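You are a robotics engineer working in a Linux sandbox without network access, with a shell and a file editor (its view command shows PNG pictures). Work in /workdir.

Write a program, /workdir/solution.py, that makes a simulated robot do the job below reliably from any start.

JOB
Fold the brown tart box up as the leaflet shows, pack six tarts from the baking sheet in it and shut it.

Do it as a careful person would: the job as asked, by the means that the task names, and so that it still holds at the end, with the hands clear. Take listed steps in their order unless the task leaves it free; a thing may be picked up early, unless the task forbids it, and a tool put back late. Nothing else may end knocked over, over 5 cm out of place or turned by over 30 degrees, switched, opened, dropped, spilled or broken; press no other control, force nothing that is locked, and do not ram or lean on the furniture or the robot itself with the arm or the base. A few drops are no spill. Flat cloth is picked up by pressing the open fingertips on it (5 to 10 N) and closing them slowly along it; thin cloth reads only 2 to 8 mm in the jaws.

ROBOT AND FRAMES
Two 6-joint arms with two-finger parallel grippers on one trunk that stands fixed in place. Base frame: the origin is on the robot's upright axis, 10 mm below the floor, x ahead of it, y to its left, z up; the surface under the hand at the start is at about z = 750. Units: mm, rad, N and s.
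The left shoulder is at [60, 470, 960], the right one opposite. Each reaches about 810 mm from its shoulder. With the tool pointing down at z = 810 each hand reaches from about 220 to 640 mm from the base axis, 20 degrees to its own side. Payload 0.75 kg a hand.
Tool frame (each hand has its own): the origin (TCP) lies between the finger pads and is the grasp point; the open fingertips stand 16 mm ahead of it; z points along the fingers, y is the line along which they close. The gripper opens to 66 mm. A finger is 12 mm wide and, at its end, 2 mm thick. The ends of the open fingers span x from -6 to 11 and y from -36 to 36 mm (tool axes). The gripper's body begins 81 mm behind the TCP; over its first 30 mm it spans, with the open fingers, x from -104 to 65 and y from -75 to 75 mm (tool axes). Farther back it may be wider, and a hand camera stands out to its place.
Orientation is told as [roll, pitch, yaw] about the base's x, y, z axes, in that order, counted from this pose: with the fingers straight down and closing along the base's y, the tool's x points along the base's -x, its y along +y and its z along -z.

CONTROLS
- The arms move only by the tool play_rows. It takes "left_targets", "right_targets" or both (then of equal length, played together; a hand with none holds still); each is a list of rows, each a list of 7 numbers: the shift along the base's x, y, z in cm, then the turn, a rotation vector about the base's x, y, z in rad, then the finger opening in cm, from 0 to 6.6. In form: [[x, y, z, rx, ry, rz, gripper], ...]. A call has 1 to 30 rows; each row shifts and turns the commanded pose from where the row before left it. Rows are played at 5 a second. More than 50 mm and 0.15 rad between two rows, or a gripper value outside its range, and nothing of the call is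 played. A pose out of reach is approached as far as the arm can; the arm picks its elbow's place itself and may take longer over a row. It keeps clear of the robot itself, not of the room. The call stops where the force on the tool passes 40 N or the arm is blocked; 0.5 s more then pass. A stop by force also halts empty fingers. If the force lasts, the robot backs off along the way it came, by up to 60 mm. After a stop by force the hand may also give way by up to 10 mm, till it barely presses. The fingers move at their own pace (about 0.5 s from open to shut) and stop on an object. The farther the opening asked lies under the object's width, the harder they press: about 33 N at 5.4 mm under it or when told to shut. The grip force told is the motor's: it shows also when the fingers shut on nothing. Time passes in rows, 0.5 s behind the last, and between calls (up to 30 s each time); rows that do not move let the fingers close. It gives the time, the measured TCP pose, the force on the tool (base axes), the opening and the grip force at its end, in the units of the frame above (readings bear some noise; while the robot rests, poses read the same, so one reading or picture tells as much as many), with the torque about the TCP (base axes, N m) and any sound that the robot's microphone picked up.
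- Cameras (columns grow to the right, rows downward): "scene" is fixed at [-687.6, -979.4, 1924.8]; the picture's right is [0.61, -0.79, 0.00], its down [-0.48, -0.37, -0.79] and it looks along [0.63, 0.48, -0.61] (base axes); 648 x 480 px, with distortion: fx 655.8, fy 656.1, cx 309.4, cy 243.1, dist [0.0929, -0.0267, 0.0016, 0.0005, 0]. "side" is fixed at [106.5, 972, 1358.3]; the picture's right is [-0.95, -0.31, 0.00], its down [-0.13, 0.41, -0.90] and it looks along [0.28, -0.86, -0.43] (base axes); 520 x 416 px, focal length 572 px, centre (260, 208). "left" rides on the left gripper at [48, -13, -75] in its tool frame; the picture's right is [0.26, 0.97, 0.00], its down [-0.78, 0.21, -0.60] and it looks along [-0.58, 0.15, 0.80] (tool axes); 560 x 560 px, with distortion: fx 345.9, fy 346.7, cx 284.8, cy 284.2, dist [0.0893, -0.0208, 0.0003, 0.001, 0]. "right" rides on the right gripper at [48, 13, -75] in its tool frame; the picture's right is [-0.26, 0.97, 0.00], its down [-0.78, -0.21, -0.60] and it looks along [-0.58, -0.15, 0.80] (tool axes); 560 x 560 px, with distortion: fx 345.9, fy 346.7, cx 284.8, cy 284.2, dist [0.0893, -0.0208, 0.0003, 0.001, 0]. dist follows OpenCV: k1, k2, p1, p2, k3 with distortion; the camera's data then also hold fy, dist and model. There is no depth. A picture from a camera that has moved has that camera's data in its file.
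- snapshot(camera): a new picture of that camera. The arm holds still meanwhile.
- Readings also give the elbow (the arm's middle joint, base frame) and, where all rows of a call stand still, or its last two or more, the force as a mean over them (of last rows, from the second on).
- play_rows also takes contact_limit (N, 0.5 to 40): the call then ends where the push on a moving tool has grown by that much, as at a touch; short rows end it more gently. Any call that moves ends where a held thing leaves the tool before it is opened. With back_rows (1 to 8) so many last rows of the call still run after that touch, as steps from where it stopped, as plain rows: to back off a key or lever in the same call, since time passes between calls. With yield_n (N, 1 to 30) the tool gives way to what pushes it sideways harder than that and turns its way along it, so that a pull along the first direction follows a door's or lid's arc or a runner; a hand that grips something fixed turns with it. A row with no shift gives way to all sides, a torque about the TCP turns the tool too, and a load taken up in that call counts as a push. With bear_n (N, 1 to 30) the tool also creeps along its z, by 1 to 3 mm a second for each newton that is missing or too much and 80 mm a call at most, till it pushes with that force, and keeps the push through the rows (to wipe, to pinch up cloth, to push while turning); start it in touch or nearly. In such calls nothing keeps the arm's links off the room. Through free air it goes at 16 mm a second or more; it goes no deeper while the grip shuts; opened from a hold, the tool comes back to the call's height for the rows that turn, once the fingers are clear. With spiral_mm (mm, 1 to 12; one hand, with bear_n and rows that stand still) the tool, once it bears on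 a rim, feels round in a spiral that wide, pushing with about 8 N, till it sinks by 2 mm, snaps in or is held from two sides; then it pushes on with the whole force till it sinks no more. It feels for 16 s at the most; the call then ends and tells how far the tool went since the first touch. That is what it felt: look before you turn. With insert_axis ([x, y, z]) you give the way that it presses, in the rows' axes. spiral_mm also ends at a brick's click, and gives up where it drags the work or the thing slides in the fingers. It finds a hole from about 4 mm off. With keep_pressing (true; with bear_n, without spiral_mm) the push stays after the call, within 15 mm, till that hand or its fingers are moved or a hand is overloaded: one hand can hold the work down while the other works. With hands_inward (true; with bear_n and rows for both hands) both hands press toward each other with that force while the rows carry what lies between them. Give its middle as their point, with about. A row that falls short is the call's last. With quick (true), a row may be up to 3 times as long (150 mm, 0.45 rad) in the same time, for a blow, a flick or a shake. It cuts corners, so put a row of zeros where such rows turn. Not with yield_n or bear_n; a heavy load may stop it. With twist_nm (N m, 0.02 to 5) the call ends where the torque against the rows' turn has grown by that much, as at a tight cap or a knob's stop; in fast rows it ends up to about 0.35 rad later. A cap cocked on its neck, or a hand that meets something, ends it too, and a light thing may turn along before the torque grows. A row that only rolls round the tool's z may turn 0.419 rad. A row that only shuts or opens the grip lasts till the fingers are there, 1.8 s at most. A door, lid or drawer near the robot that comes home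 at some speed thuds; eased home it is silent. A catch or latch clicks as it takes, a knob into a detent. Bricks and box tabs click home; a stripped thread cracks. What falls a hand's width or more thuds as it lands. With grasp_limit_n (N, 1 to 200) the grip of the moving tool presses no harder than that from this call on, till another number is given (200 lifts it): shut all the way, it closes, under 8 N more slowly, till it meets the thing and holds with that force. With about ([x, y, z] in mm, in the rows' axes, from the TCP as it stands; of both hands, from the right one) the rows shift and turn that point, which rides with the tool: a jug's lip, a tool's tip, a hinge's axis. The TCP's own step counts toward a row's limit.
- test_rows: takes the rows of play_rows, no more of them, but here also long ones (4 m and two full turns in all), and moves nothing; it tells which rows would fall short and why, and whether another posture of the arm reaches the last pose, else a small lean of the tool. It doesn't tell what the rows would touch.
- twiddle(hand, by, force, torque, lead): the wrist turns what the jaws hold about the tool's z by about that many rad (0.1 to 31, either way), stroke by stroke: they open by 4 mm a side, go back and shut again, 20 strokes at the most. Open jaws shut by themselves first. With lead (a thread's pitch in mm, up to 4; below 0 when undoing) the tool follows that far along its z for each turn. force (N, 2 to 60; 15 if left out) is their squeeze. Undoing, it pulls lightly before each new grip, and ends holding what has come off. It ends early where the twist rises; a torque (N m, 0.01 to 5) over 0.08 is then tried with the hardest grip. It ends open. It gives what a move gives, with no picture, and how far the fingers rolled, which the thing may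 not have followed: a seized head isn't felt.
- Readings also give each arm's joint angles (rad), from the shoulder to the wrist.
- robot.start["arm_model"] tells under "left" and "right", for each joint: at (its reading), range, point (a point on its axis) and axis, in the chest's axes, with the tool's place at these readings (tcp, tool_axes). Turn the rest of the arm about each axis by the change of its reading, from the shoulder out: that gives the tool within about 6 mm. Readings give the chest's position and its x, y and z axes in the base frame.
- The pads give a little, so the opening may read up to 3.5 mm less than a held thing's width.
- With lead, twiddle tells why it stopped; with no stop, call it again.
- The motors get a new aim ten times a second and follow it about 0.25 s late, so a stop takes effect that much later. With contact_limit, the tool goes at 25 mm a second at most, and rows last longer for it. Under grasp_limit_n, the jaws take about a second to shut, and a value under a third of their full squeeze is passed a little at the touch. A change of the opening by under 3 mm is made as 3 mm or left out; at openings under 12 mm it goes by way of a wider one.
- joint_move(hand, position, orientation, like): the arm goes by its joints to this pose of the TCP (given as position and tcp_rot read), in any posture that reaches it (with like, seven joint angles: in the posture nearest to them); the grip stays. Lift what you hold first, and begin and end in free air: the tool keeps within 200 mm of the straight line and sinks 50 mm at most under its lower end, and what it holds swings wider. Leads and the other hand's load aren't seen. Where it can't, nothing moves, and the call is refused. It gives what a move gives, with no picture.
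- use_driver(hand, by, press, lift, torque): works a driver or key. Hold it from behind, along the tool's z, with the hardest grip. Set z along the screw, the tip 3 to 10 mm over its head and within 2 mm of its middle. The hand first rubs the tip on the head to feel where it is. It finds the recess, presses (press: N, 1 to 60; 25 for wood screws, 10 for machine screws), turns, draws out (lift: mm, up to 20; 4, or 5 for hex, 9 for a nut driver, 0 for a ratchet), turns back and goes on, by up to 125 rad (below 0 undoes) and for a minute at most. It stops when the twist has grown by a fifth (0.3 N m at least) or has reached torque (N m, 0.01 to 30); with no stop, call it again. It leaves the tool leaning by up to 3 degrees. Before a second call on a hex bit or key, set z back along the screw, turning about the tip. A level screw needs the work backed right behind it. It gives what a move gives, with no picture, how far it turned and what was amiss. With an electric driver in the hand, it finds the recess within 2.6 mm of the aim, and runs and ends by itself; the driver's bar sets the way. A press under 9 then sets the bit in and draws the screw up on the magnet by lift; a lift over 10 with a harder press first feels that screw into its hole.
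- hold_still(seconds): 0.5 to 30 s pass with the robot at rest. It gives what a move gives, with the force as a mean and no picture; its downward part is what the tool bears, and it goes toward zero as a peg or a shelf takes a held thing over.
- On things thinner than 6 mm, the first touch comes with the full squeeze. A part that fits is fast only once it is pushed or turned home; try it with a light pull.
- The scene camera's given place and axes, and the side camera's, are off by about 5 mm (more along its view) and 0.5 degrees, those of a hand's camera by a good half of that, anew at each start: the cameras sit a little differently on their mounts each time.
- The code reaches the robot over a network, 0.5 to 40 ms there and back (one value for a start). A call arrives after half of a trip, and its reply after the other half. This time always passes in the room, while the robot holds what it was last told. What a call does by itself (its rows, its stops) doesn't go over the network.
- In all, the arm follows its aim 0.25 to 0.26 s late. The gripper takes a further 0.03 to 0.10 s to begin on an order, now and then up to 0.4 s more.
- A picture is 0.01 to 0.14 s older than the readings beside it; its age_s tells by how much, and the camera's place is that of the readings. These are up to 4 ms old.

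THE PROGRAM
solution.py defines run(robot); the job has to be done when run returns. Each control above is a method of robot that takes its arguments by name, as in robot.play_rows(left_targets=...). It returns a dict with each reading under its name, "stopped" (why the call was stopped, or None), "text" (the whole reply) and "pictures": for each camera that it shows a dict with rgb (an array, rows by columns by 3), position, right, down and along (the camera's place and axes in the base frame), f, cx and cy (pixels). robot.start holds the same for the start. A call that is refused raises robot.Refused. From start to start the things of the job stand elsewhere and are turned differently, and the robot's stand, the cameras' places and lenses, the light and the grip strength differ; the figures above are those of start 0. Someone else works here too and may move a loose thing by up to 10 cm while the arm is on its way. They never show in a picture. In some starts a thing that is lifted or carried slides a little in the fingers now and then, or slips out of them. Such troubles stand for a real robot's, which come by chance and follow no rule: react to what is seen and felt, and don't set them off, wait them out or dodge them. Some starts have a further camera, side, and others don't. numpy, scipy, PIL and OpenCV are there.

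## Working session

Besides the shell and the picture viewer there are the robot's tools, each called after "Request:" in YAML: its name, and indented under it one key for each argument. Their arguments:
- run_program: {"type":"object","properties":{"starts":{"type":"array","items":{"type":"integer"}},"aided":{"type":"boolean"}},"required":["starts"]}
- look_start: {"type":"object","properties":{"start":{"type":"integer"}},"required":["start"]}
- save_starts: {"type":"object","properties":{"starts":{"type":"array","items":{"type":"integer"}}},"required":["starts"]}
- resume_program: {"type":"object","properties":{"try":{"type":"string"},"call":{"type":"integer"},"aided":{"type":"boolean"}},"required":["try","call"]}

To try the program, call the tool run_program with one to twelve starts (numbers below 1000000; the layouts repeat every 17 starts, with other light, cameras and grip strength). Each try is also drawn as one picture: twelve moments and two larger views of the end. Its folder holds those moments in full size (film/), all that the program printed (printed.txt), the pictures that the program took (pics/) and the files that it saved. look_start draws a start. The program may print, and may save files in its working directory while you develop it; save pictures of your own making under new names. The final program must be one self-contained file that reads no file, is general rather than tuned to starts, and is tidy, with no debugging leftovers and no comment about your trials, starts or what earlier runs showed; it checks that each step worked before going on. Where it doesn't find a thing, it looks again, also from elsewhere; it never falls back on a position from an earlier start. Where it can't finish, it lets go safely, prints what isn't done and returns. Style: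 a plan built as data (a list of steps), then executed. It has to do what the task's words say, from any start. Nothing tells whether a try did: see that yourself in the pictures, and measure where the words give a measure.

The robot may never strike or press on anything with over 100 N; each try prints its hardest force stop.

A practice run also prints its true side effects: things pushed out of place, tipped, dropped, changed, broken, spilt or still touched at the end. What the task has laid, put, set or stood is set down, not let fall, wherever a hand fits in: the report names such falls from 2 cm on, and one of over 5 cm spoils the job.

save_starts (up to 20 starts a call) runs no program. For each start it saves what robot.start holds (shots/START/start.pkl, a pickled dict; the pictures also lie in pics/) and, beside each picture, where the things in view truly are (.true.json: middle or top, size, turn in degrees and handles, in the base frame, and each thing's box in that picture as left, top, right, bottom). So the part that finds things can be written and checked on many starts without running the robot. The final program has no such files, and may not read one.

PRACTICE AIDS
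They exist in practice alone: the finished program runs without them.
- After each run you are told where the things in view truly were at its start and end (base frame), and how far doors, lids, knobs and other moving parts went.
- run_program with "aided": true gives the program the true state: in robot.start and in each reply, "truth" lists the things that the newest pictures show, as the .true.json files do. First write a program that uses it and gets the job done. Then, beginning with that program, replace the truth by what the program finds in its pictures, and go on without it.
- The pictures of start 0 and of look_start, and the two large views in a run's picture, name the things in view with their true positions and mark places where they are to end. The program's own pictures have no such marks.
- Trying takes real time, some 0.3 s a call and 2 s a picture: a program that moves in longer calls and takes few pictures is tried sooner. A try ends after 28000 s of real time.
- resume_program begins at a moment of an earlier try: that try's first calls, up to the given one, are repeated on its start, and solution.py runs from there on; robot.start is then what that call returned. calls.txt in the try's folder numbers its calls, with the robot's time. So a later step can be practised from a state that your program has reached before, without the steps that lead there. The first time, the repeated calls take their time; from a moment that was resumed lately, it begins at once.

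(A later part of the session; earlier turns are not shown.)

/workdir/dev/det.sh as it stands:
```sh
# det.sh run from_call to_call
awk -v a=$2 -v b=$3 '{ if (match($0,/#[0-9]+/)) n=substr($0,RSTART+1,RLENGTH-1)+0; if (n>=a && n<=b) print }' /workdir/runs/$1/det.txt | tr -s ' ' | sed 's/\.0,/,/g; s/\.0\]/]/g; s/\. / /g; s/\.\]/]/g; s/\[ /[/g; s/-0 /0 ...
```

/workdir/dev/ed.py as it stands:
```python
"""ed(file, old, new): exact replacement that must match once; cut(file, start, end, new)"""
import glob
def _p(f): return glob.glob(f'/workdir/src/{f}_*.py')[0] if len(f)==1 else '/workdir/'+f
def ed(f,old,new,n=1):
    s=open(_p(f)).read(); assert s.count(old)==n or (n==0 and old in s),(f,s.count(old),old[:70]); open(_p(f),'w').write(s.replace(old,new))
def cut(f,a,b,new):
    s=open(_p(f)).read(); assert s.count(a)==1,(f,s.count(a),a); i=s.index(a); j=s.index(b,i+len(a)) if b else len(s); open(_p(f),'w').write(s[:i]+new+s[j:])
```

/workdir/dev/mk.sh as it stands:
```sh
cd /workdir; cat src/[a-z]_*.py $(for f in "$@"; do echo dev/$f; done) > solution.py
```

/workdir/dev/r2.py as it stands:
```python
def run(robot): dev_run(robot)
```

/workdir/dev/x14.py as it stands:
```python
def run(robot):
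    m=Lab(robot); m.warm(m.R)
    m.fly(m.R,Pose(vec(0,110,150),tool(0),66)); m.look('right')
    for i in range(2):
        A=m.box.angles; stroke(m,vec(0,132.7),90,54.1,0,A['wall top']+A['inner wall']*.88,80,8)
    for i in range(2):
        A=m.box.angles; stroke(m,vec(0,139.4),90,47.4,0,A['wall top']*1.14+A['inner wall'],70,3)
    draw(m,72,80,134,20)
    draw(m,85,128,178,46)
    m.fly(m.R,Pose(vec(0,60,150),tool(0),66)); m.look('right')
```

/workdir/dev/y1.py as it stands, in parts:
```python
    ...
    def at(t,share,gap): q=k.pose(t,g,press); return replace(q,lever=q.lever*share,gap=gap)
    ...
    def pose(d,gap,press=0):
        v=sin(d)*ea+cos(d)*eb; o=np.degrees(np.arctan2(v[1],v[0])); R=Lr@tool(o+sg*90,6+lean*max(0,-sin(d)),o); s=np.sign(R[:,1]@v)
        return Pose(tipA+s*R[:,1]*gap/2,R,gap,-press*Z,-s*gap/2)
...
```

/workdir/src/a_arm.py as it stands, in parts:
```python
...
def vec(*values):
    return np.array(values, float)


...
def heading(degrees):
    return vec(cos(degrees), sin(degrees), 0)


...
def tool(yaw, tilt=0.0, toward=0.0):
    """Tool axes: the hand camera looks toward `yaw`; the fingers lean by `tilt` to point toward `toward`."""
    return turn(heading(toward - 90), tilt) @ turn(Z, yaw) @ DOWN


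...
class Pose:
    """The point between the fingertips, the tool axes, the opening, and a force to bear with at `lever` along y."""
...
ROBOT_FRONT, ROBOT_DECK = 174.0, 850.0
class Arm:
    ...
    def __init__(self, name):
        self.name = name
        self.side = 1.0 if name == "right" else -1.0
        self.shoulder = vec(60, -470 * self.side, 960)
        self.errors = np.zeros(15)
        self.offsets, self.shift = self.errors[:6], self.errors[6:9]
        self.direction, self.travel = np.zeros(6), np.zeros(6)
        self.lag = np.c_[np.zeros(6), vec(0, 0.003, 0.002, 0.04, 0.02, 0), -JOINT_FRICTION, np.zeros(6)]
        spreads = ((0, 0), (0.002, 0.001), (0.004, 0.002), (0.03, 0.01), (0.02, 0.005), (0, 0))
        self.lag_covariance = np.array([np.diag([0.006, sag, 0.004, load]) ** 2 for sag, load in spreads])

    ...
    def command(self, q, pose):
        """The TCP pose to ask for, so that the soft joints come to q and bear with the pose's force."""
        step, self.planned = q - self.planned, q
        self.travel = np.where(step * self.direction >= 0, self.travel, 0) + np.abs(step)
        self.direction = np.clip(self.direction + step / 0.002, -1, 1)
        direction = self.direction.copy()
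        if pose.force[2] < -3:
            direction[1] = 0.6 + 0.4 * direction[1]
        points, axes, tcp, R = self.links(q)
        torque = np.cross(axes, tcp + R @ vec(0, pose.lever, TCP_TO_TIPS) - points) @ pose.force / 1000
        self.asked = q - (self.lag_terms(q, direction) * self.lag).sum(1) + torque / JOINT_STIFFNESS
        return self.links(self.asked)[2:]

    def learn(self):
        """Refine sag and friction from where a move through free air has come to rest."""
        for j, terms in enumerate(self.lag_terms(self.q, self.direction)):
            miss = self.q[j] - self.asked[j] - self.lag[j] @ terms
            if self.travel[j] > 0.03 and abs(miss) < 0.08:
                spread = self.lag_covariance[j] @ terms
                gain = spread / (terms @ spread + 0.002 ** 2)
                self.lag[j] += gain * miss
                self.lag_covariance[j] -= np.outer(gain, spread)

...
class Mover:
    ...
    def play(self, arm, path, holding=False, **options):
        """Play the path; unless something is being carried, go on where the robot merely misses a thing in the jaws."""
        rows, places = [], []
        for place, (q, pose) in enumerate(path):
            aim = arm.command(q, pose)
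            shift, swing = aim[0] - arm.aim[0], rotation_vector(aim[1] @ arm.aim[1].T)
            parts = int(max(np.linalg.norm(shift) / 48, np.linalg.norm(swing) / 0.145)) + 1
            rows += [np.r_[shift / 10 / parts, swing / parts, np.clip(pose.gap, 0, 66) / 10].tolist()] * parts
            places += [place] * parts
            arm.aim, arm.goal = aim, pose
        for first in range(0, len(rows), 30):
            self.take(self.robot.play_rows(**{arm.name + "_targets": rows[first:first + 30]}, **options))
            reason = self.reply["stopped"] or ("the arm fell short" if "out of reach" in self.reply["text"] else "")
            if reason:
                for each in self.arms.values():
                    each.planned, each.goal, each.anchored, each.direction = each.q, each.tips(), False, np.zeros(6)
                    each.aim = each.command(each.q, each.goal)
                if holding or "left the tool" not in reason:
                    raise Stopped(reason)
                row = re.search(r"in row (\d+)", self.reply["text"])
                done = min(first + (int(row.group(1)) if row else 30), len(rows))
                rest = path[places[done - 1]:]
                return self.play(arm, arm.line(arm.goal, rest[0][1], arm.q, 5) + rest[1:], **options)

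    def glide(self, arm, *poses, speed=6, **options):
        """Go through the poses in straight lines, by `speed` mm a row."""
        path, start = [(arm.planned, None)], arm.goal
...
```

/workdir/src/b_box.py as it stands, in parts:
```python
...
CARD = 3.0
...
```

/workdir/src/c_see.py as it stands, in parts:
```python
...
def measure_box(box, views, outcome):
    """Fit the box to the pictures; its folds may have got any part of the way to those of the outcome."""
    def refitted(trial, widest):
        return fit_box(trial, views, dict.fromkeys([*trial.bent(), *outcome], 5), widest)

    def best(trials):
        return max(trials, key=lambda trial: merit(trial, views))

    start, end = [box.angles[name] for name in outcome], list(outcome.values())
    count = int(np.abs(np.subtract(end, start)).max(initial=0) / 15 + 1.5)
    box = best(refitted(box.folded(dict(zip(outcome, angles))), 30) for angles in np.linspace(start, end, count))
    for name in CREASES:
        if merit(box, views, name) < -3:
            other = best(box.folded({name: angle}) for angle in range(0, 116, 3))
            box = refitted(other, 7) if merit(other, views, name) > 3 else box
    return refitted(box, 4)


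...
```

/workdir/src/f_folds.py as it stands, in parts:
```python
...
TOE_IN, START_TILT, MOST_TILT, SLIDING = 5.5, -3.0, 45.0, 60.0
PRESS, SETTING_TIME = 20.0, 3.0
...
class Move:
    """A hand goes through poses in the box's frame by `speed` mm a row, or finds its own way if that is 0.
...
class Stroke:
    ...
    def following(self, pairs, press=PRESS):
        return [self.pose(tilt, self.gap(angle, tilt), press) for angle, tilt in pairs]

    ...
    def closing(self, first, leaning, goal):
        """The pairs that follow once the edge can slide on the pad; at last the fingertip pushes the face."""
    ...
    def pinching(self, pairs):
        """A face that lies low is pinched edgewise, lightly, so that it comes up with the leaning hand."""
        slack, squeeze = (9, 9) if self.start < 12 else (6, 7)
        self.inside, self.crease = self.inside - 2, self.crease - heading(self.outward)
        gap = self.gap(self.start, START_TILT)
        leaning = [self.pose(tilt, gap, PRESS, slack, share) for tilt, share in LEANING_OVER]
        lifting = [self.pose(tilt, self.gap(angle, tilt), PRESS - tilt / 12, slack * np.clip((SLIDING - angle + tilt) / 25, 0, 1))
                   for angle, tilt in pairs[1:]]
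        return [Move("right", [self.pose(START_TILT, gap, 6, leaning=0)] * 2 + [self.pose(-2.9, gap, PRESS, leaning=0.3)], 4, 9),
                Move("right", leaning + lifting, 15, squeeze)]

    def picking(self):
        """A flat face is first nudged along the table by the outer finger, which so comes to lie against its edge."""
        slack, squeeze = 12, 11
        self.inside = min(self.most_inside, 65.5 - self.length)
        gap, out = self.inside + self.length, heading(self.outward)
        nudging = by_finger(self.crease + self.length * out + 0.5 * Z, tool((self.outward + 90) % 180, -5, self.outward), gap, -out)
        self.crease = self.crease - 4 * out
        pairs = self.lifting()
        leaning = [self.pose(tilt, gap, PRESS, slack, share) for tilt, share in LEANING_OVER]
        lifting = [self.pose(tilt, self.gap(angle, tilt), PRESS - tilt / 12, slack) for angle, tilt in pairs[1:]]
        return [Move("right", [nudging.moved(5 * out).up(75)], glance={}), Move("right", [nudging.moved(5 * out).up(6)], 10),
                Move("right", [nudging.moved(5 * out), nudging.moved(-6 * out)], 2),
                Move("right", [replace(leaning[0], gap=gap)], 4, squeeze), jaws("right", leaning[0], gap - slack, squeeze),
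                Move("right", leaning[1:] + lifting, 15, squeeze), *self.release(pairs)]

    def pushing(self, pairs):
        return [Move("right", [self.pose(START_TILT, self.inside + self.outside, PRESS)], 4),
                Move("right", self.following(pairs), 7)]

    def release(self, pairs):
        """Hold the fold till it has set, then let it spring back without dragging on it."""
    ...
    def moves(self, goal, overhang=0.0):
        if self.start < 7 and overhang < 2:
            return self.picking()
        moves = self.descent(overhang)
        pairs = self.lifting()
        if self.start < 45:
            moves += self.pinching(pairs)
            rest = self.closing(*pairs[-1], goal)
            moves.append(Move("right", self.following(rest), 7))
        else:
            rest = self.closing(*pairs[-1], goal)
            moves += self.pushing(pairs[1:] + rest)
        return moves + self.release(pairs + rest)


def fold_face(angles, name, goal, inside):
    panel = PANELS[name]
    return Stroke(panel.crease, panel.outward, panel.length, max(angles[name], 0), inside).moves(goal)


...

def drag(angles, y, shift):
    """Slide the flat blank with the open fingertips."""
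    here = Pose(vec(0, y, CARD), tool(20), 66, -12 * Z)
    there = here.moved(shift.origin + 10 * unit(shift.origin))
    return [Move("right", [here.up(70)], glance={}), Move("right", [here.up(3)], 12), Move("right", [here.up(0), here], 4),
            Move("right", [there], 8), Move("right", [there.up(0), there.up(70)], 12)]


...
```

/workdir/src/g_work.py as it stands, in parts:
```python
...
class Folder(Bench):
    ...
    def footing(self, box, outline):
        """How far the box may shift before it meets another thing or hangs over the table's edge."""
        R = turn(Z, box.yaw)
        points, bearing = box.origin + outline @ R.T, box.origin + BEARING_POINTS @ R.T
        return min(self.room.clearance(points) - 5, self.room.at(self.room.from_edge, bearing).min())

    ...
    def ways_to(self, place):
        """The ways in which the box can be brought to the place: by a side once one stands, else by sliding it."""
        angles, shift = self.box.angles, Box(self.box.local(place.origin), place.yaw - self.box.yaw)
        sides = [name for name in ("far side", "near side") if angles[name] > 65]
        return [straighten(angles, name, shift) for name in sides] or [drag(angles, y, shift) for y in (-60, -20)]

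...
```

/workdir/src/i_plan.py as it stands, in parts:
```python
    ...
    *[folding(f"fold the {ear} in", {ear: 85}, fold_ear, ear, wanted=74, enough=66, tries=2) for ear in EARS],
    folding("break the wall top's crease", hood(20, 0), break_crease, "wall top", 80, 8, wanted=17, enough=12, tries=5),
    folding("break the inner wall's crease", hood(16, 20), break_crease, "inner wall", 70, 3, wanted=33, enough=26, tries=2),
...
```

Request:
run_program:
  starts: [1,3,5,7]
  aided: true

```text
start 1: the program ran to its end; ended at 405 s after 189 calls; force stops 0; side effects: none; picture: runs/064_start1/film.png
truly, at the start (base frame, mm): brown tart box middle [304.0, -207.0, 732.0], turned 179.0 degrees; tart middle [448.0, 218.0, 745.0], turned 49.0 degrees; brown tart box inside top [304.0, -208.0, 734.0], turned 179.0 degrees; tart middle [373.0, 202.0, 745.0], turned 123.0 degrees; tart middle [314.0, 110.0, 745.0], turned 160.0 degrees; tart middle [464.0, 141.0, 745.0], turned 12.0 degrees; tart middle [298.0, 186.0, 745.0], turned -163.0 degrees; tart middle [389.0, 126.0, 745.0], turned 86.0 degrees; brown tart box wall top middle [307.0, -70.0, 732.0], turned to -0.0 degrees (shut 90.0, open 0.0); brown tart box inner wall middle [308.0, -42.0, 732.0], turned to -0.0 degrees (shut 90.0, open 0.0); brown tart box front wall middle [306.0, -99.0, 732.0], turned to -0.0 degrees (shut 90.0, open 0.0); baking sheet middle [381.0, 164.0, 736.0], turned 102.0 degrees; brown tart box right front ear middle [174.0, -96.0, 732.0], turned to -0.0 degrees (shut 90.0, open 0.0); brown tart box left front ear middle [438.0, -102.0, 732.0], turned to -0.0 degrees (shut 90.0, open 0.0); brown tart box right side middle [172.0, -204.0, 732.0],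 turned to 0.0 degrees (shut 90.0, open 0.0); brown tart box left side middle [436.0, -209.0, 732.0], turned to 0.0 degrees (shut 90.0, open 0.0)
truly, at the end (base frame, mm): brown tart box middle [239.0, -204.0, 732.0], turned 175.0 degrees; tart middle [448.0, 218.0, 745.0], turned 49.0 degrees; brown tart box inside top [239.0, -205.0, 734.0], turned 175.0 degrees; tart middle [373.0, 202.0, 745.0], turned 123.0 degrees; tart middle [314.0, 110.0, 745.0], turned 160.0 degrees; tart middle [464.0, 141.0, 745.0], turned 12.0 degrees; tart middle [298.0, 186.0, 745.0], turned -163.0 degrees; tart middle [389.0, 126.0, 745.0], turned 86.0 degrees; brown tart box left back ear middle [353.0, -321.0, 751.0], turned to 0.0 degrees (shut 90.0, open 0.0); brown tart box left lid wing middle [342.0, -426.0, 732.0], turned to 0.0 degrees (shut 90.0, open 0.0); brown tart box left side middle [362.0, -214.0, 752.0], turned to 48.8 degrees (shut 90.0, open 0.0); tart box leaflet middle [671.0, -212.0, 863.0], turned -87.0 degrees; brown tart box back wall middle [230.0, -311.0, 732.0], turned to -0.0 degrees (shut 90.0, open 0.0); brown tart box lid middle [221.0, -412.0, 732.0], turned to 0.0 degrees (shut 90.0, open 0.0); brown tart box left front ear middle [372.0, -107.0, 752.0], turned to 0.1 degrees (shut 90.0, open 0.0); brown tart box lid flap middle [213.0, -509.0, 732.0], turned to 0.0 degrees (shut 90.0, open 0.0)
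truly, parts that move: brown tart box wall top turns from 90 (shut) to 0 (open) degrees: -0 at the start, -0 to -0 on the way, -0 at the end; brown tart box inner wall turns from 90 (shut) to 0 (open) degrees: -0 at the start, -0 to -0 on the way, -0 at the end; brown tart box front wall turns from 90 (shut) to 0 (open) degrees: -0 at the start, -0 to 0.2 on the way, 0.2 at the end; brown tart box right front ear turns from 90 (shut) to 0 (open) degrees: -0 at the start, -0 to -0 on the way, 0 at the end; brown tart box left front ear turns from 90 (shut) to 0 (open) degrees: -0 at the start, -0 to 0.1 on the way, 0.1 at the end; brown tart box right side turns from 90 (shut) to 0 (open) degrees: 0 at the start, 0 to 0 on the way, 0 at the end; brown tart box left side turns from 90 (shut) to 0 (open) degrees: 0 at the start, 0 to 89.8 on the way, 48.8 at the end; brown tart box right back ear turns from 90 (shut) to 0 (open) degrees: 0 at the start, 0 to 0 on the way, 0 at the end

start 3: the program ran to its end; ended at 1733 s after 878 calls; force stops 2, the hardest at 43 N; side effects: none; picture: runs/064_start3/film.png
truly, at the start (base frame, mm): brown tart box middle [368.0, -193.0, 733.0], turned 163.0 degrees; tart middle [423.0, 132.0, 746.0], turned -90.0 degrees; brown tart box inside top [367.0, -194.0, 734.0], turned 163.0 degrees; tart middle [500.0, 281.0, 746.0], turned 95.0 degrees; tart middle [424.0, 207.0, 746.0], turned -16.0 degrees; tart middle [500.0, 132.0, 746.0], turned -53.0 degrees; tart middle [500.0, 206.0, 746.0], turned 21.0 degrees; tart middle [424.0, 282.0, 746.0], turned 58.0 degrees; baking sheet middle [462.0, 207.0, 736.0], turned 0.0 degrees; brown tart box front wall middle [399.0, -90.0, 733.0], turned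 to -0.0 degrees (shut 90.0, open 0.0); brown tart box wall top middle [407.0, -62.0, 733.0], turned to -0.0 degrees (shut 90.0, open 0.0); brown tart box right front ear middle [272.0, -52.0, 733.0], turned to -0.0 degrees (shut 90.0, open 0.0); brown tart box right side middle [241.0, -155.0, 733.0], turned to 0.0 degrees (shut 90.0, open 0.0); brown tart box inner wall middle [415.0, -35.0, 733.0], turned to -0.0 degrees (shut 90.0, open 0.0); brown tart box back wall middle [337.0, -296.0, 733.0], turned to -0.0 degrees (shut 90.0, open 0.0); brown tart box left front ear middle [525.0, -128.0, 733.0], turned to -0.0 degrees (shut 90.0, open 0.0)
truly, at the end (base frame, mm): brown tart box middle [363.0, -207.0, 733.0], turned -178.0 degrees; tart middle [423.0, 132.0, 746.0], turned -90.0 degrees; brown tart box inside top [363.0, -209.0, 734.0], turned -178.0 degrees; tart middle [500.0, 281.0, 746.0], turned 95.0 degrees; tart middle [424.0, 207.0, 746.0], turned -16.0 degrees; tart middle [500.0, 132.0, 746.0], turned -53.0 degrees; tart middle [500.0, 206.0, 746.0], turned 21.0 degrees; tart middle [424.0, 282.0, 746.0], turned 58.0 degrees; brown tart box left back ear middle [445.0, -288.0, 760.0], turned to 79.7 degrees (shut 90.0, open 0.0); brown tart box right back ear middle [287.0, -289.0, 758.0], turned to 86.6 degrees (shut 90.0, open 0.0); brown tart box back wall middle [366.0, -314.0, 733.0], turned to -0.0 degrees (shut 90.0, open 0.0); brown tart box left side middle [471.0, -203.0, 758.0], turned to 86.5 degrees (shut 90.0, open 0.0); brown tart box right side middle [256.0, -210.0, 758.0], turned to 90.4 degrees (shut 90.0, open 0.0); brown tart box inner wall middle [360.0, -119.0, 785.0], turned to 85.7 degrees (shut 90.0, open 0.0); brown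 tart box lid middle [369.0, -416.0, 733.0], turned to -0.0 degrees (shut 90.0, open 0.0); brown tart box wall top middle [359.0, -94.0, 777.0], turned to 31.1 degrees (shut 90.0, open 0.0)
truly, parts that move: brown tart box front wall turns from 90 (shut) to 0 (open) degrees: -0 at the start, -1.5 to 90.6 on the way, 52.8 at the end; brown tart box wall top turns from 90 (shut) to 0 (open) degrees: -0 at the start, -0 to 58.7 on the way, 31.1 at the end; brown tart box right front ear turns from 90 (shut) to 0 (open) degrees: -0 at the start, -76.2 to 146.1 on the way, 87.7 at the end; brown tart box right side turns from 90 (shut) to 0 (open) degrees: 0 at the start, 0 to 162.1 on the way, 90.4 at the end; brown tart box inner wall turns from 90 (shut) to 0 (open) degrees: -0 at the start, -0 to 154.3 on the way, 85.7 at the end; brown tart box back wall turns from 90 (shut) to 0 (open) degrees: -0 at the start, -0.4 to 0.3 on the way, -0 at the end; brown tart box left front ear turns from 90 (shut) to 0 (open) degrees: -0 at the start, -23.5 to 133.9 on the way, 84.7 at the end; brown tart box right back ear turns from 90 (shut) to 0 (open) degrees: 0 at the start, -76.5 to 152.1 on the way, 86.6 at the end

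start 5: the program ran to its end; ended at 1587 s after 778 calls; force stops 1, the hardest at 40 N; side effects: none; picture: runs/064_start5/film.png
truly, at the start (base frame, mm): brown tart box middle [398.0, -130.0, 742.0], turned -178.0 degrees; tart middle [463.0, 313.0, 754.0], turned 78.0 degrees; brown tart box inside top [398.0, -132.0, 743.0], turned -178.0 degrees; tart middle [568.0, 272.0, 754.0], turned 41.0 degrees; tart middle [594.0, 202.0, 754.0], turned -33.0 degrees; tart middle [543.0, 341.0, 754.0], turned 115.0 degrees; tart middle [515.0, 173.0, 754.0], turned -70.0 degrees; tart middle [489.0, 243.0, 754.0], turned 4.0 degrees; brown tart box front wall middle [395.0, -23.0, 742.0], turned to -0.0 degrees (shut 90.0, open 0.0); brown tart box wall top middle [394.0, 6.0, 742.0], turned to -0.0 degrees (shut 90.0, open 0.0); brown tart box inner wall middle [393.0, 34.0, 742.0], turned to -0.0 degrees (shut 90.0, open 0.0); brown tart box right front ear middle [263.0, -27.0, 742.0], turned to -0.0 degrees (shut 90.0, open 0.0); brown tart box right side middle [266.0, -134.0, 742.0], turned to 0.0 degrees (shut 90.0, open 0.0); baking sheet middle [529.0, 257.0, 745.0], turned 20.0 degrees; brown tart box left front ear middle [527.0, -19.0, 742.0], turned to -0.0 degrees (shut 90.0, open 0.0); brown tart box left side middle [530.0, -126.0, 742.0], turned to 0.0 degrees (shut 90.0, open 0.0)
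truly, at the end (base frame, mm): brown tart box middle [407.0, -249.0, 742.0], turned -174.0 degrees; tart middle [463.0, 313.0, 754.0], turned 78.0 degrees; brown tart box inside top [408.0, -251.0, 743.0], turned -174.0 degrees; tart middle [568.0, 272.0, 754.0], turned 41.0 degrees; tart middle [594.0, 202.0, 754.0], turned -33.0 degrees; tart middle [543.0, 341.0, 754.0], turned 115.0 degrees; tart middle [515.0, 173.0, 754.0], turned -70.0 degrees; tart middle [489.0, 243.0, 754.0], turned 4.0 degrees; brown tart box right back ear middle [339.0, -339.0, 767.0], turned to 82.0 degrees (shut 90.0, open 0.0); brown tart box left back ear middle [497.0, -323.0, 769.0], turned to 79.8 degrees (shut 90.0, open 0.0); brown tart box back wall middle [420.0, -355.0, 742.0], turned to -0.0 degrees (shut 90.0, open 0.0); brown tart box right side middle [302.0, -261.0, 767.0], turned to 90.1 degrees (shut 90.0, open 0.0); brown tart box inner wall middle [397.0, -161.0, 794.0], turned to 84.2 degrees (shut 90.0, open 0.0); brown tart box left side middle [515.0, -237.0, 767.0], turned to 85.8 degrees (shut 90.0, open 0.0); brown tart box lid middle [431.0, -457.0, 742.0], turned to 0.0 degrees (shut 90.0, open 0.0); brown tart box wall top middle [395.0, -137.0, 786.0], turned to 31.6 degrees (shut 90.0, open 0.0)
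truly, parts that move: brown tart box front wall turns from 90 (shut) to 0 (open) degrees: -0 at the start, -0.1 to 90.6 on the way, 53.3 at the end; brown tart box wall top turns from 90 (shut) to 0 (open) degrees: -0 at the start, -0 to 58.6 on the way, 31.6 at the end; brown tart box inner wall turns from 90 (shut) to 0 (open) degrees: -0 at the start, -0 to 154.5 on the way, 84.2 at the end; brown tart box right front ear turns from 90 (shut) to 0 (open) degrees: -0 at the start, -55.6 to 151.3 on the way, 88 at the end; brown tart box right side turns from 90 (shut) to 0 (open) degrees: 0 at the start, 0 to 155.8 on the way, 90.1 at the end; brown tart box left front ear turns from 90 (shut) to 0 (open) degrees: -0 at the start, -15 to 135.7 on the way, 84.3 at the end; brown tart box left side turns from 90 (shut) to 0 (open) degrees: 0 at the start, 0 to 141.8 on the way, 85.8 at the end; brown tart box back wall turns from 90 (shut) to 0 (open) degrees: -0 at the start, -0.1 to 0.2 on the way, -0 at the end

start 7: the program ran to its end; ended at 1673 s after 823 calls; force stops 4, the hardest at 48 N; side effects: none; picture: runs/064_start7/film.png
truly, at the start (base frame, mm): brown tart box middle [359.0, -227.0, 742.0], turned -173.0 degrees; tart middle [471.0, 154.0, 755.0], turned -17.0 degrees; brown tart box inside top [359.0, -229.0, 743.0], turned -173.0 degrees; tart middle [420.0, 87.0, 755.0], turned -91.0 degrees; tart middle [453.0, 274.0, 755.0], turned 20.0 degrees; tart middle [401.0, 207.0, 755.0], turned -54.0 degrees; tart middle [350.0, 140.0, 755.0], turned -128.0 degrees; tart middle [523.0, 220.0, 755.0], turned 57.0 degrees; baking sheet middle [436.0, 180.0, 745.0], turned -38.0 degrees; brown tart box wall top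 middle [343.0, -92.0, 742.0], turned to -0.0 degrees (shut 90.0, open 0.0); brown tart box inner wall middle [340.0, -64.0, 742.0], turned to -0.0 degrees (shut 90.0, open 0.0); brown tart box front wall middle [347.0, -121.0, 742.0], turned to -0.0 degrees (shut 90.0, open 0.0); brown tart box left front ear middle [478.0, -105.0, 742.0], turned to -0.0 degrees (shut 90.0, open 0.0); brown tart box right front ear middle [216.0, -136.0, 742.0], turned to -0.0 degrees (shut 90.0, open 0.0); brown tart box left side middle [491.0, -212.0, 742.0], turned to 0.0 degrees (shut 90.0, open 0.0); brown tart box right side middle [228.0, -243.0, 742.0], turned to 0.0 degrees (shut 90.0, open 0.0)
truly, at the end (base frame, mm): brown tart box middle [365.0, -228.0, 742.0], turned -176.0 degrees; tart middle [471.0, 154.0, 755.0], turned -17.0 degrees; brown tart box inside top [365.0, -229.0, 743.0], turned -176.0 degrees; tart middle [420.0, 87.0, 755.0], turned -91.0 degrees; tart middle [453.0, 274.0, 755.0], turned 20.0 degrees; tart middle [401.0, 207.0, 755.0], turned -54.0 degrees; tart middle [350.0, 140.0, 755.0], turned -128.0 degrees; tart middle [523.0, 220.0, 755.0], turned 57.0 degrees; brown tart box right back ear middle [288.0, -316.0, 771.0], turned to 80.0 degrees (shut 90.0, open 0.0); brown tart box left back ear middle [450.0, -305.0, 769.0], turned to 81.7 degrees (shut 90.0, open 0.0); brown tart box back wall middle [372.0, -335.0, 742.0], turned to -0.0 degrees (shut 90.0, open 0.0); brown tart box right side middle [255.0, -235.0, 767.0], turned to 80.7 degrees (shut 90.0, open 0.0); brown tart box inner wall middle [359.0, -138.0, 798.0], turned to 71.7 degrees (shut 90.0, open 0.0); brown tart box left side middle [473.0, -221.0, 767.0], turned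 to 86.6 degrees (shut 90.0, open 0.0); brown tart box lid middle [379.0, -437.0, 742.0], turned to 0.0 degrees (shut 90.0, open 0.0); brown tart box right front ear middle [278.0, -153.0, 771.0], turned to 85.0 degrees (shut 90.0, open 0.0)
truly, parts that move: brown tart box wall top turns from 90 (shut) to 0 (open) degrees: -0 at the start, -0 to 62.7 on the way, 35.1 at the end; brown tart box inner wall turns from 90 (shut) to 0 (open) degrees: -0 at the start, -0 to 120.3 on the way, 71.7 at the end; brown tart box front wall turns from 90 (shut) to 0 (open) degrees: -0 at the start, -1.1 to 90.5 on the way, 52.1 at the end; brown tart box left front ear turns from 90 (shut) to 0 (open) degrees: -0 at the start, -37.9 to 140.6 on the way, 84.7 at the end; brown tart box right front ear turns from 90 (shut) to 0 (open) degrees: -0 at the start, -22.5 to 148.1 on the way, 85 at the end; brown tart box left side turns from 90 (shut) to 0 (open) degrees: 0 at the start, 0 to 151.4 on the way, 86.6 at the end; brown tart box right side turns from 90 (shut) to 0 (open) degrees: 0 at the start, 0 to 145.7 on the way, 80.7 at the end; brown tart box back wall turns from 90 (shut) to 0 (open) degrees: -0 at the start, -0.2 to 0.2 on the way, -0 at the end
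```

```bash
cd /workdir && python3 dev/sum.py
```

```text
== 064_start1
0#4: survey [ 305.3 -203.8 732.4] -1.0 [14, 10] [3.8 4.7 4.8 5.3] 
1#90: FS=0 OFF(0.,4.,-0); FS=0 OFF(0.,3.,0); FS=1 OFF(1.,4.,0); FS=7 OFF(1.,4.,-0); FS=24 OFF(1.,3.,0); FS=49 OFF(1.,4.,0); stay(-22) FAILED there is no room for the hands end #189 t=405 real 413 cpu 25
== 064_start3
0#4: survey [ 365.4 -194.6 730.2] -17.4 [14, 10] [4.7 5.6 7. 8.3] 
1#89: mv(-3>23 340,-192,-17) FS=0; FS=0; FS=11 OFF(-3.,-1.,-0); FS=35 OFF(-3.,-1.,-1); #161!43N BACK FS=84; 
2#169: mv(-65>22 408,-150,-16) NS=0; NS=6(2); NS=10(6); NS=26; stay(5) NS=53; stay(-1) #253!40N BACK FFE=-6(2) NS=69 OFF(-2.,-3.,-0); mv(-32>24 392,-162,-6) NS=69 NW=7(0); NS=92 NFE=0(-37) NBE=8(-37) NW=7(0); 
3#292: mv(-13>25 368,-138,0) FFE=-0 NFE=0(-37) NBE=8(-37); FFE=78 NFE=0(-37) NBE=6(-37) OFF(-3.,-0.,-1); 
4#324: mv(-16>24 380,-150,-6) NFE=6(-37) NBE=10(-37) NW=12(0); NFE=89(84) NBE=10(-24) NW=12(0); 
5#354: FBE=81 NBE=3(-28) NW=17(0); 
6#369: mv(-10>24 392,-168,-6) NBE=9(-28); NBE=88; 
7#399: mv(-1>25 360,-168,0) c2=0 c3=0 OFF(-3.,-1.,-1); c2=11(4) c3=6(12); c2=22(5) c3=10(26) OFF(-3.,-0.,-0); 
8#445: c2=21(4) c3=16(34) OFF(-3.,-0.,-0); 
9#460: mv(5>25 360,-180,0) c2=17(4) c3=22(34); c2=28(7) c3=48(68) OFF(-3.,-0.,-0); 
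10#490: c2=50(10) c3=51(90) OFF(-3.,0.,-0); 
11#505: c1=15(20) c2=48(9) c3=55(90) OFF(-3.,-1.,-1); mv(4>25 360,-198,0) c1=13(17) c2=54(9) c3=48(90) OFF(-3.,-0.,-0); c1=25(32) c2=74(9) c3=33(90) OFF(-3.,1.,-1); c1=44 c2=52(9) c3=45(84) NBE=81(87) OFF(-3.,1.,-1); 
12#566: mv(4>24 380,-210,-6) c2=45(9) c3=52(84) NS=78 OFF(-3.,-2.,-1); c2=21(9) c3=76(84) NS=90 OFF(-3.,-3.,-0); 
13#596: c2=36(9) c3=64(84) FS=84; 
14#611: c1=53 c2=31 c3=86 OFF(-3.,-2.,-0); c1=53 c2=40(32) c3=80(85) OFF(-3.,-2.,-1); c1=53 c2=40(32) c3=80(86) OFF(-3.,-2.,-0); c1=53 c2=41(32) c3=79(86); c1=53 c2=32 c3=86 OFF(-3.,-2.,-0); mv(0>25 360,-210,0) c1=52 c2=32 c3=86 OFF(-3.,-1.,-0); c1=53 c2=31 c3=86 OFF(-3.,-1.,-1); FAILED the fold does not hold end #878 t=1733 real 1902 cpu 78
== 064_start5
0#4: survey [ 396.8 -128.4 740.9] 1.8 [14, 11] [5.2 5.4 6. 6.1] 
1#91: mv(-3>25 372,-138,2) FS=0; FS=1; FS=18; FS=38; FS=80 OFF(-2.,3.,0); 
2#170: mv(-43>24 412,-138,0) NS=0; NS=6; NS=26; NS=50; mv(-8>25 408,-168,0) NS=50; #253!40N BACK NS=72; NS=90 NFE=1(-26) NBE=2(-26); 
3#276: mv(-1001>25 440,-198,0) FFE=-1 NFE=1(-26) NBE=2(-26) OFF(-2.,3.,-0); FFE=78 NFE=1(-26) NBE=1(-26) OFF(-2.,3.,-0); 
4#306: NFE=93(88) NBE=-2(-16) OFF(-1.,3.,0); 
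5#323: FBE=81 NBE=-12(-20); 
6#338: NBE=83; 
7#353: c2=15(0) c3=-0(16); c2=19(0) c3=7(28); 
8#384: c2=20(0) c3=21(44); 
9#399: c2=18(1) c3=51(69); 
10#414: c2=33(8) c3=66(89); 
11#429: c1=14(19) c2=41(7) c3=60(89) OFF(-1.,3.,-0); c1=29 c2=32(8) c3=67(89); c1=44 c2=36(8) c3=53(80) OFF(-2.,3.,-0); 
12#475: c2=27(8) c3=59(80) NS=90; 
13#491: c2=28(8) c3=58(80) FS=81; 
14#506: mv(-1001>24 420,-240,0) c1=42 c2=29(8) c3=61(80); c1=53 c2=40(30) c3=77(85) FFE=78(84); c1=53 c2=36(31) c3=85 FFE=78(84); c1=53 c2=36(31) c3=84; c1=53 c2=31 c3=84; c1=53 c2=32 c3=88(84); c1=53 c2=28(32) c3=90(84); FAILED the fold does not hold end #778 t=1587 real 1707 cpu 68
== 064_start7
0#4: survey [ 362. -226.1 740.2] 6.4 [14, 10] [4.2 4.6 5. 7.7] 
1#89: mv(7>24 340,-228,6) FS=0 OFF(3.,1.,-0); FS=8 OFF(3.,2.,0); FS=28(24) OFF(3.,2.,0); FS=55 OFF(3.,1.,-0); FS=86 OFF(3.,1.,-1); 
2#165: mv(-55>12 400,-330,-10) NS=0; NS=29; #208!46N BACK NS=57 OFF(3.,2.,-1); mv(4>25 400,-300,0) NS=57 OFF(3.,1.,-0); #239!40N BACK NS=74; mv(-5>25 400,-312,0) NS=74; #269!48N BACK NS=80 OFF(3.,1.,-0); 
3#277: mv(-52>24 360,-318,0) FFE=-6; FFE=80; 
4#307: mv(2>25 400,-300,0) NFE=-12; NFE=94(85) OFF(1.,3.,-1); 
5#337: FBE=83; 
6#352: mv(-18>24 400,-192,0) NBE=-12; NBE=81 OFF(3.,0.,-1); 
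7#382: c2=14(7) c3=2(7); c2=26(12) c3=6(20); 
8#413: c2=24(9) c3=12(28) OFF(3.,1.,-1); 
9#428: c2=38(14) c3=37(62); 
10#443: mv(5>25 400,-210,0) c2=35(14) c3=40(61) OFF(3.,1.,-1); #465!40N BACK c2=62(35) c3=35(62); 
11#473: c1=22 c2=49(35) c3=40(56); c1=44 c2=51(35) c3=37(52) OFF(3.,2.,-1); 
12#504: c2=52(35) c3=36(52) NS=81 OFF(3.,1.,-0); 
13#519: c2=45(35) c3=42(52) FS=87; 
14#535: mv(-2>25 368,-240,0) c1=43 c2=54(35) c3=34(52); c1=52 c2=41(35) c3=65(71); c1=52 c2=39(35) c3=71 OFF(3.,1.,-0); c1=52 c2=35 c3=72 OFF(3.,1.,-1); c1=52 c2=35 c3=72; mv(6>25 368,-228,0) c1=52 c2=35 c3=71; c1=52 c2=35 c3=72; c1=52 c2=35 c3=72 OFF(3.,1.,-1); FAILED the fold does not hold end #823 t=1672 real 1825 cpu 64
```

```bash
cd /workdir && sh dev/det.sh 064_start5 353 384 | grep -v "^ glance"; sh dev/det.sh 064_start3 412 432 | grep -v "^ glance"; sh dev/det.sh 064_start7 382 392 | grep -v "^ glance"
```

```text
#353 look [437 -219] -1 478/512 off [-1 2] 0 NBE=82(83)
-- 7 break the wall top's crease #353 t=774
 #354 r0 [-1 164 81] e [-1 3 3] F [-11 -14 0] g 62/62 0 
 #357 r1 [0 163 13] e [0 2 4] F [1 1 3] g 62/62 0 
 #358 r2 [0 151 5] e [0 1 2] F [13 15 -6] g 62/62 0 box=(437,-225,-1)
 #359 r3 [0 149 2] e [0 -2 0] F [3 6 15] g 62/62 0 box=(437,-227,-1)
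 #360 r4 [0 153 1] e [0 1 0] F [2 7 12] g 53/50 9 box=(437,-228,-1)
 #361 r5 [-2 137 20] e [-2 -4 -4] F [4 8 17] g 50/45 9 c2=12 c3=35 box=(442,-235,2)
 #363 r7 [-1 155 80] e [-1 1 2] F [-10 -10 -1] g 66/66 0 c2=0 c3=16 box=(442,-237,2)
#369 look [441 -235] 1 523/534 off [-1 2] -1 c2=15(0) c3=-0(16)
 #370 r0 [-2 162 79] e [-2 2 3] F [-9 -9 1] g 61/61 0 
 #373 r1 [-1 162 11] e [-1 2 3] F [1 1 3] g 61/61 0 
 #374 r2 [-1 155 1] e [-1 0 0] F [-7 -7 8] g 61/61 0 
 #375 r3 [-1 155 1] e [-1 1 0] F [6 12 13] g 59/57 2 
 #376 r4 [-3 142 19] e [-3 -2 -3] F [3 9 19] g 48/45 4 c2=11 c3=54 box=(446,-245,4)
 #378 r7 [-1 160 80] e [-1 1 2] F [-10 -9 0] g 66/66 0 c2=0 c3=28 NFE=87 FBE=80 box=(446,-250,4)
#384 look [444 -248] 4 515/527 off [-2 2] 0 c2=19(0) c3=7(28)
-- 8 break the inner wall's crease #384 t=834
#414 look [361 -166] 0 484/529 off [-3 -1] -1 c2=3(0) c3=-2(0)
 #415 r0 [-1 161 76] e [-1 0 -2] F [-6 -10 1] g 62/62 0 
 #418 r1 [0 160 9] e [0 -1 0] F [0 0 4] g 62/62 0 
 #419 r2 [-1 152 5] e [-1 2 2] F [8 14 -4] g 62/62 0 box=(364,-169,1)
 #420 r3 [-1 152 3] e [-1 1 2] F [1 7 21] g 62/62 0 
 #421 r4 [-1 153 3] e [-1 2 2] F [4 12 19] g 57/50 10 
 #422 r5 [-2 142 23] e [-2 1 -1] F [1 7 19] g 51/45 10 c2=18 c3=30 box=(367,-174,3)
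 #424 r7 [-1 153 76] e [-1 0 -1] F [-6 -9 1] g 66/66 0 c2=4 c3=12 box=(366,-178,3)
#430 look [364 -178] 2 505/539 off [-2 0] -1 c2=11(4) c3=6(12)
 #431 r0 [-1 160 77] e [-1 0 1] F [-7 -11 2] g 60/60 0 
#382 look [394 -191] 0 524/538 off [3 0] -1 NBE=81(81)
-- 7 break the wall top's crease #382 t=801
 #383 r0 [-3 161 79] e [-3 0 1] F [-7 -10 1] g 62/62 0 
 #386 r1 [-4 158 7] e [-4 -3 -2] F [-6 -8 3] g 62/62 0 
 #387 r2 [-3 150 4] e [-3 1 0] F [9 14 -5] g 62/62 1 box=(391,-197,1)
 #388 r3 [-3 150 2] e [-3 -1 1] F [2 5 20] g 62/62 0 
 #389 r4 [-3 151 2] e [-3 -1 1] F [-1 1 18] g 59/50 9 
 #390 r5 [-5 140 22] e [-5 -2 -2] F [2 8 19] g 51/45 10 c2=24 c3=22 box=(395,-203,3)
 #392 r7 [-2 153 77] e [-2 0 0] F [-7 -10 0] g 66/66 0 c2=7 c3=7 box=(395,-206,3)
```

```bash
cd /workdir && for a in "3 158 162" "3 250 254" "3 281 286" "5 158 163" "5 250 254" "7 205 209" "7 236 240" "7 266 270" "7 462 466"; do set -- $a; sh dev/det.sh 064_start$1 $2 $3 | grep -v "glance\|back off"; echo; done
```

```text
#158 TEXT stopped in row 11 (right hand): the held thing left the tool; the commanded pose is now the measured one
 #159 r5 [88 -1 9] e [3 -1 1] F [12 2 30] g 13/11 9 FFE=-15 FBE=-15 FS=142 box=(316,-187,-16)
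#161 TEXT stopped in row 2 (right hand): the force on the tool passed its limit at 43 N (the readings are from after the stop); the commande

 #250 r1 [-108 42 20] e [1 2 -1] F [0 2 2] g 66/66 0 
 #251 r2 [-100 41 3] e [0 1 2] F [-5 -12 20] g 66/66 0 
 #252 r3 [-100 41 3] e [0 1 2] F [-5 -9 28] g 66/66 0 
#253 TEXT stopped in row 25 (right hand): the force on the tool passed its limit at 40 N (the readings are from after the stop); the command

 #281 r1 [-97 41 23] e [1 1 -1] F [0 1 3] g 66/66 0 
 #282 r2 [-91 39 3] e [-2 -1 2] F [-4 -6 23] g 66/66 0 
 #283 r3 [-91 39 3] e [-2 -1 2] F [-6 -5 29] g 66/66 0 
 #284 r4 [-63 39 14] e [1 -1 7] F [-7 0 34] g 22/16 12 NFE=-39 NS=152 NBE=-39 box=(402,-158,-5)
 #286 r6 [-88 40 78] e [1 0 0] F [5 9 -4] g 66/66 0 NFE=-37 NS=92 NBE=-37 box=(400,-159,-5)

 #158 r1 [123 0 16] e [2 0 2] F [1 1 4] g 65/66 0 
 #159 r2 [115 -1 1] e [1 -1 0] F [-6 -4 9] g 65/66 0 
 #160 r3 [115 -1 1] e [2 -1 0] F [6 1 15] g 61/62 0 
 #161 r4 [100 -3 12] e [0 -3 -1] F [10 6 16] g 41/42 0 FS=89 box=(342,-145,0)
 #162 r5 [87 -3 9] e [1 -3 1] F [9 4 23] g 13/11 9 FFE=-6 FS=139 FBE=-6 box=(341,-145,0)

 #250 r1 [-112 38 18] e [1 -2 -1] F [2 2 3] g 66/66 0 
 #251 r2 [-104 35 0] e [0 -5 -1] F [-5 -6 15] g 66/66 1 
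 #252 r3 [-104 35 0] e [0 -5 -1] F [-5 -4 26] g 66/66 1 
#253 TEXT stopped in row 23 (right hand): the force on the tool passed its limit at 40 N (the readings are from after the stop); the command

 #205 r3 [-117 37 1] e [-1 -3 0] F [-11 -6 24] g 61/62 1 NS=30 box=(402,-331,-10)
 #206 r4 [-99 37 16] e [0 -3 -1] F [-14 -2 31] g 36/38 0 NS=104
#208 TEXT stopped in row 2 (right hand): the force on the tool passed its limit at 46 N (the readings are from after the stop); the commande

 #236 r1 [-108 40 21] e [-2 0 -1] F [0 0 3] g 66/66 0 
 #237 r2 [-98 41 2] e [-1 1 1] F [-6 -5 18] g 66/66 0 
 #238 r3 [-99 40 2] e [-1 0 1] F [-5 -1 26] g 66/66 0 
#239 TEXT stopped in row 22 (right hand): the force on the tool passed its limit at 40 N (the readings are from after the stop); the command

 #266 r1 [-96 40 24] e [-2 0 -1] F [1 1 4] g 66/66 0 
 #267 r2 [-85 40 2] e [-1 0 1] F [-5 -3 17] g 66/66 0 
 #268 r3 [-85 40 2] e [-1 0 1] F [-7 -3 26] g 66/66 0 
#269 TEXT stopped in row 24 (right hand): the force on the tool passed its limit at 48 N (the readings are from after the stop); the command

 #462 r1 [-3 123 24] e [-3 -1 -1] F [1 1 2] g 66/66 0 
 #463 r2 [-2 116 2] e [-2 -1 1] F [3 5 14] g 60/60 0 
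 #464 r3 [-2 116 2] e [-2 -1 1] F [-1 2 22] g 60/60 0 
#465 TEXT stopped in row 14 (right hand): the force on the tool passed its limit at 40 N (the readings are from after the stop); the command
```

```bash
cd /workdir/dev && python3 - <<'E'
from ed import *
ed('a','        self.direction, self.travel = np.zeros(6), np.zeros(6)\n','        self.direction, self.travel, self.trim = np.zeros(6), np.zeros(6), 0.0\n')
ed('a','- points) @ pose.force / 1000','- points) @ pose.force * (1 + self.trim) / 1000')
ed('a','''    def learn(self):''','''    def regulate(self):
        """Trim a firm press by what the motors tell, so that it is neither too slight nor near the force stop."""
        press = -self.goal.force[2]
        change = min(max(press - self.force[2], 0), 29 - np.linalg.norm(self.force))
        self.trim = np.clip(self.trim + change / press, -0.5, 0.4) if press > 15 else 0.0

    def learn(self):''')
ed('a','''rest[1:], **options)

''','''rest[1:], **options)
        arm.regulate()

''')
ed('f','''        slack, squeeze = 12, 11
        self.inside = min(self.most_inside, 65.5 - self.length)
''','''        self.inside = min(self.most_inside, 65.5 - self.length)
        slack, squeeze = min(12, self.inside - 2.4), 11
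''')
ed('f','self.crease = self.crease - 4 * out','self.crease = self.crease - 5.5 * out')
ed('f','''        slack, squeeze = (9, 9) if self.start < 12 else (6, 7)
        self.inside, self.crease = self.inside - 2, self.crease - heading(self.outward)
''','''        self.inside, self.crease = self.inside - 2, self.crease - heading(self.outward)
        slack, squeeze = (np.clip(self.inside - 2, 6, 9), 9) if self.start < 12 else (6, 7)
''')
ed('f','''        return [Move("right", [self.pose(START_TILT, self.inside + self.outside, PRESS)], 4),
                Move("right", self.following(pairs), 7)]
''','''        return [Move("right", [self.pose(START_TILT, self.inside + self.outside, PRESS)], 4), *self.stages(pairs)]

    def stages(self, pairs):
        return [Move("right", self.following(pairs[first:first + 3]), 6) for first in range(0, len(pairs), 3)]
''')
cut('f','''        if self.start < 45:
            moves += self.pinching(pairs)''','\n\ndef fold_face','''        rest = self.closing(*pairs[-1], goal)
        moves += self.pinching(pairs) + self.stages(rest) if self.start < 45 else self.pushing(pairs[1:] + rest)
        return moves + self.release(pairs + rest)
''')
ed('f','''def drag(angles, y, shift):''','''def drag(x, y, shift):''')
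ed('f','here = Pose(vec(0, y, CARD), tool(20), 66, -12 * Z)','here = Pose(vec(x, y, CARD), tool(20), 66, -12 * Z)')
ed('g','[drag(angles, y, shift) for y in (-60, -20)]','[drag(x, y, shift) for x in (0, 65) for y in (-60, -20)]')
ed('g','''self.room.at(self.room.from_edge, bearing).min())''','''self.room.at(self.room.from_edge, bearing).min(),
                   box.origin[0] - ROBOT_FRONT - 70)''')
ed('c','for angle in range(0, 116, 3))','for angle in range(-45 * name.endswith("ear"), 116, 3))')
ed('i','break_crease, "wall top", 80, 8,','break_crease, "wall top", 80, 12,')
E
cd .. && sh dev/mk.sh r2.py && python3 -c "import solution" && rm -f dbg.txt det.txt; grep -n "def stroke" -A48 dev/y1.py | head -90; grep -n "stroke\|draw" dev/x14.py dev/x15.py | cut -c1-220 | head -20
```

```text
2:def stroke(m,c,out,L,yaw,start,goal,inside=26,lean=0,press=None,over=0,stay=False):
3-    a=m.R; first=start<12; press=press or 20; reach=L*cos(start)+1.5*sin(start)+5; tuck=min(L*sin(start)*.148+3.5,L*sin(start)*.5); reach-=tuck
4-    d=min(16 if first else 99,inside,65.5-reach); k=Stroke(c,out,L,yaw,start,d,lean); G=d+reach
5-    p=k.pose(START_TILT,G); w=replace(p,p=p.p+(tuck+over-(66-G)/2*stay)*heading(out),gap=66 if stay else G); m.fly(a,w.up(75)); m.go(a,w.up(max(7,L*sin(start)*.5)),speed=10,tag=None)
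6-    m.go(a,p.up(2),p,replace(p,force=-6*Z),speed=3,tag=f'down {d:.0f}')
7-    def at(t,share,gap): q=k.pose(t,g,press); return replace(q,lever=q.lever*share,gap=gap)
8-    if start<45:
9-        k.inside-=2; k.crease=k.crease-heading(out)*1; g=k.gap(start,START_TILT); C=k.lifting()
10-        m.go(a,k.pose(START_TILT,g,6),k.pose(START_TILT,g,6),at(-2.9,.3,g),speed=4,tag=None,grasp_limit_n=9)
11-        sl=9 if first else 6
12-        m.go(a,at(-2.8,.5,g-sl),at(-2.6,.7,g-sl),at(-2.3,.9,g-sl),at(-1.5,1,g-sl),at(0,1,g-sl),*[k.pose(t,k.gap(f,t),press-t/12,sl*np.clip((SLIDING-f+t)/25,0,1)) for f,t in C[1:]],speed=15,tag=str(np.round(C[-1])),grasp_limit_n=9 if first else 7)
13-        C2=k.closing(goal); C+=C2
14-    else:
15-        C=k.lifting()[1:]+k.closing(goal); C2=C; m.go(a,k.pose(-2.9,G,press),speed=4,tag=None)
16-    if C2: m.go(a,*[k.pose(t,k.gap(f,t),press) for f,t in C2],speed=7,tag=str(np.round(C[-1])),grasp_limit_n=200)
17-    f,t=C[-1]
18-    if stay: return k,t
19-    m.robot.hold_still(seconds=3)
20-    back=[k.pose(u,k.gap(h,u),8) for h,u in C[::-2] if 110<h<f-5] if f>145 else [k.pose(t,min(66,k.gap(f,t)+12),8)]; t=max(t,30)
21-    m.go(a,*back,k.pose(t*.5,66,5),k.pose(t*.4,66).up(10),k.pose(0,66).up(75),speed=12,tag='free',grasp_limit_n=200); m.look()
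22-    return f
23-def inner(m,n=1):
24-    for i in range(n):
25-        m.fly(m.R,Pose(vec(-20,120,120),tool(0),66)); m.look('right'); A=m.box.angles; t=A['wall top']+A['inner wall']; print('-- inner',t)
26-        stroke(m,vec(-20,132.7),90,54.1,0,t*.94,80)
27-def fold(m,name,along,yaw,goal,inside=26,lean=0):
28-    P=PANELS[name]; c=vec(*P.crease)+along*heading(P.outward+90)[:2]
29-    m.fly(m.R,Pose(vec(*c,150),tool(yaw),66)); m.look('right')
30-    for i in range(6):
31-        print('--',name,m.box.angles[name])
32-        if stroke(m,c,P.outward,P.length,yaw,m.box.angles[name],goal,inside,lean)>goal-3: break
33-def hold(m,name,along,rho,yaw,gap=30,angle=None):
34-    P=PANELS[name]; f=m.box.angles[name] if angle is None else angle
35-    return Pose(vec(*P.crease,1.5)+along*heading(P.outward+90)+rho*(cos(f)*heading(P.outward)+sin(f)*Z),tool(yaw,f-90,P.outward),gap)
36-def carry(m,name,x,y,yaw):
37-    a=m.R; p=hold(m,name,0,22,90,45,91); m.fly(a,p.up(60)); m.go(a,replace(p,p=p.p-35*p.R[:,2]),p,speed=8,tag='at'); m.grip(a,0,20); p=replace(p,gap=0)
38-    m.box=Box(vec(x,y,TZ),yaw,m.box.angles); m.go(a,p,speed=10,tag='moved'); m.grip(a,45); p=replace(p,gap=45); m.go(a,replace(p,p=p.p-60*p.R[:,2]),speed=15,tag='off'); m.look()
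39-
40-def ear(m,name,A=(20,-39),end=152,lean=0,press=19,flip=False):
41-    a=m.R; sx=1 if 'far' in name else -1; sy=1 if 'front' in name else -1; H=vec(*PANELS[name].crease,0); ea,eb=-sx*X,sy*Y
42-    Lr=turn(Y,sx*lean); tipA=H+A[0]*ea+A[1]*eb+3*Z; A=vec(*A)
43-    def pose(d,gap,press=0):
44-        v=sin(d)*ea+cos(d)*eb; o=np.degrees(np.arctan2(v[1],v[0])); R=Lr@tool(o+sg*90,6+lean*max(0,-sin(d)),o); s=np.sign(R[:,1]@v)
45-        return Pose(tipA+s*R[:,1]*gap/2,R,gap,-press*Z,-s*gap/2)
46-    v=sin(-18)*ea+cos(-18)*eb; mid=np.degrees(np.arctan2(v[1],v[0])); w=m.box.place(Pose(H,np.eye(3),0)).p-a.shoulder; az=np.degrees(np.arctan2(w[1],w[0]))
47-    sg=max((1,-1),key=lambda s:cos(mid+s*90+m.box.yaw-az))
48-    path=[(-65,66),(-18,66),(0,58),(14,44),(30,30),(46,18),(end-90,6)]
49-    p=pose(*path[0]); m.fly(a,p.up(130)); m.look('right'); m.go(a,p.up(60),p.up(6),speed=10,tag=None); m.go(a,p,pose(*path[0],press),speed=3,tag='down')
50-    fine=lambda P:[pose(*(np.array(P[i])*(1-u)+np.array(P[i+1])*u),press) for i in range(len(P)-1) for u in (.34,.67,1)]
dev/x14.py:5:        A=m.box.angles; stroke(m,vec(0,132.7),90,54.1,0,A['wall top']+A['inner wall']*.88,80,8)
dev/x14.py:7:        A=m.box.angles; stroke(m,vec(0,139.4),90,47.4,0,A['wall top']*1.14+A['inner wall'],70,3)
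dev/x14.py:8:    draw(m,72,80,134,20)
dev/x14.py:9:    draw(m,85,128,178,46)
dev/x15.py:6:    for i in range(2): stroke(m,vec(0,81.6),90,L(),0,m.box.angles['front wall'],80,26,over=over())
dev/x15.py:13:    k,t=stroke(m,vec(12,81.6),90,L(),0,m.box.angles['front wall'],88,24,press=20,stay=True); m.look('left')
```

```bash
cd /workdir/dev && python3 - <<'E'
from ed import *
ed('f','min(12, self.inside - 2.4), 11','np.clip(self.inside - 2.4, 6, 12), 11')
E
cd .. && sh dev/mk.sh r2.py
```

```text
(no output)
```

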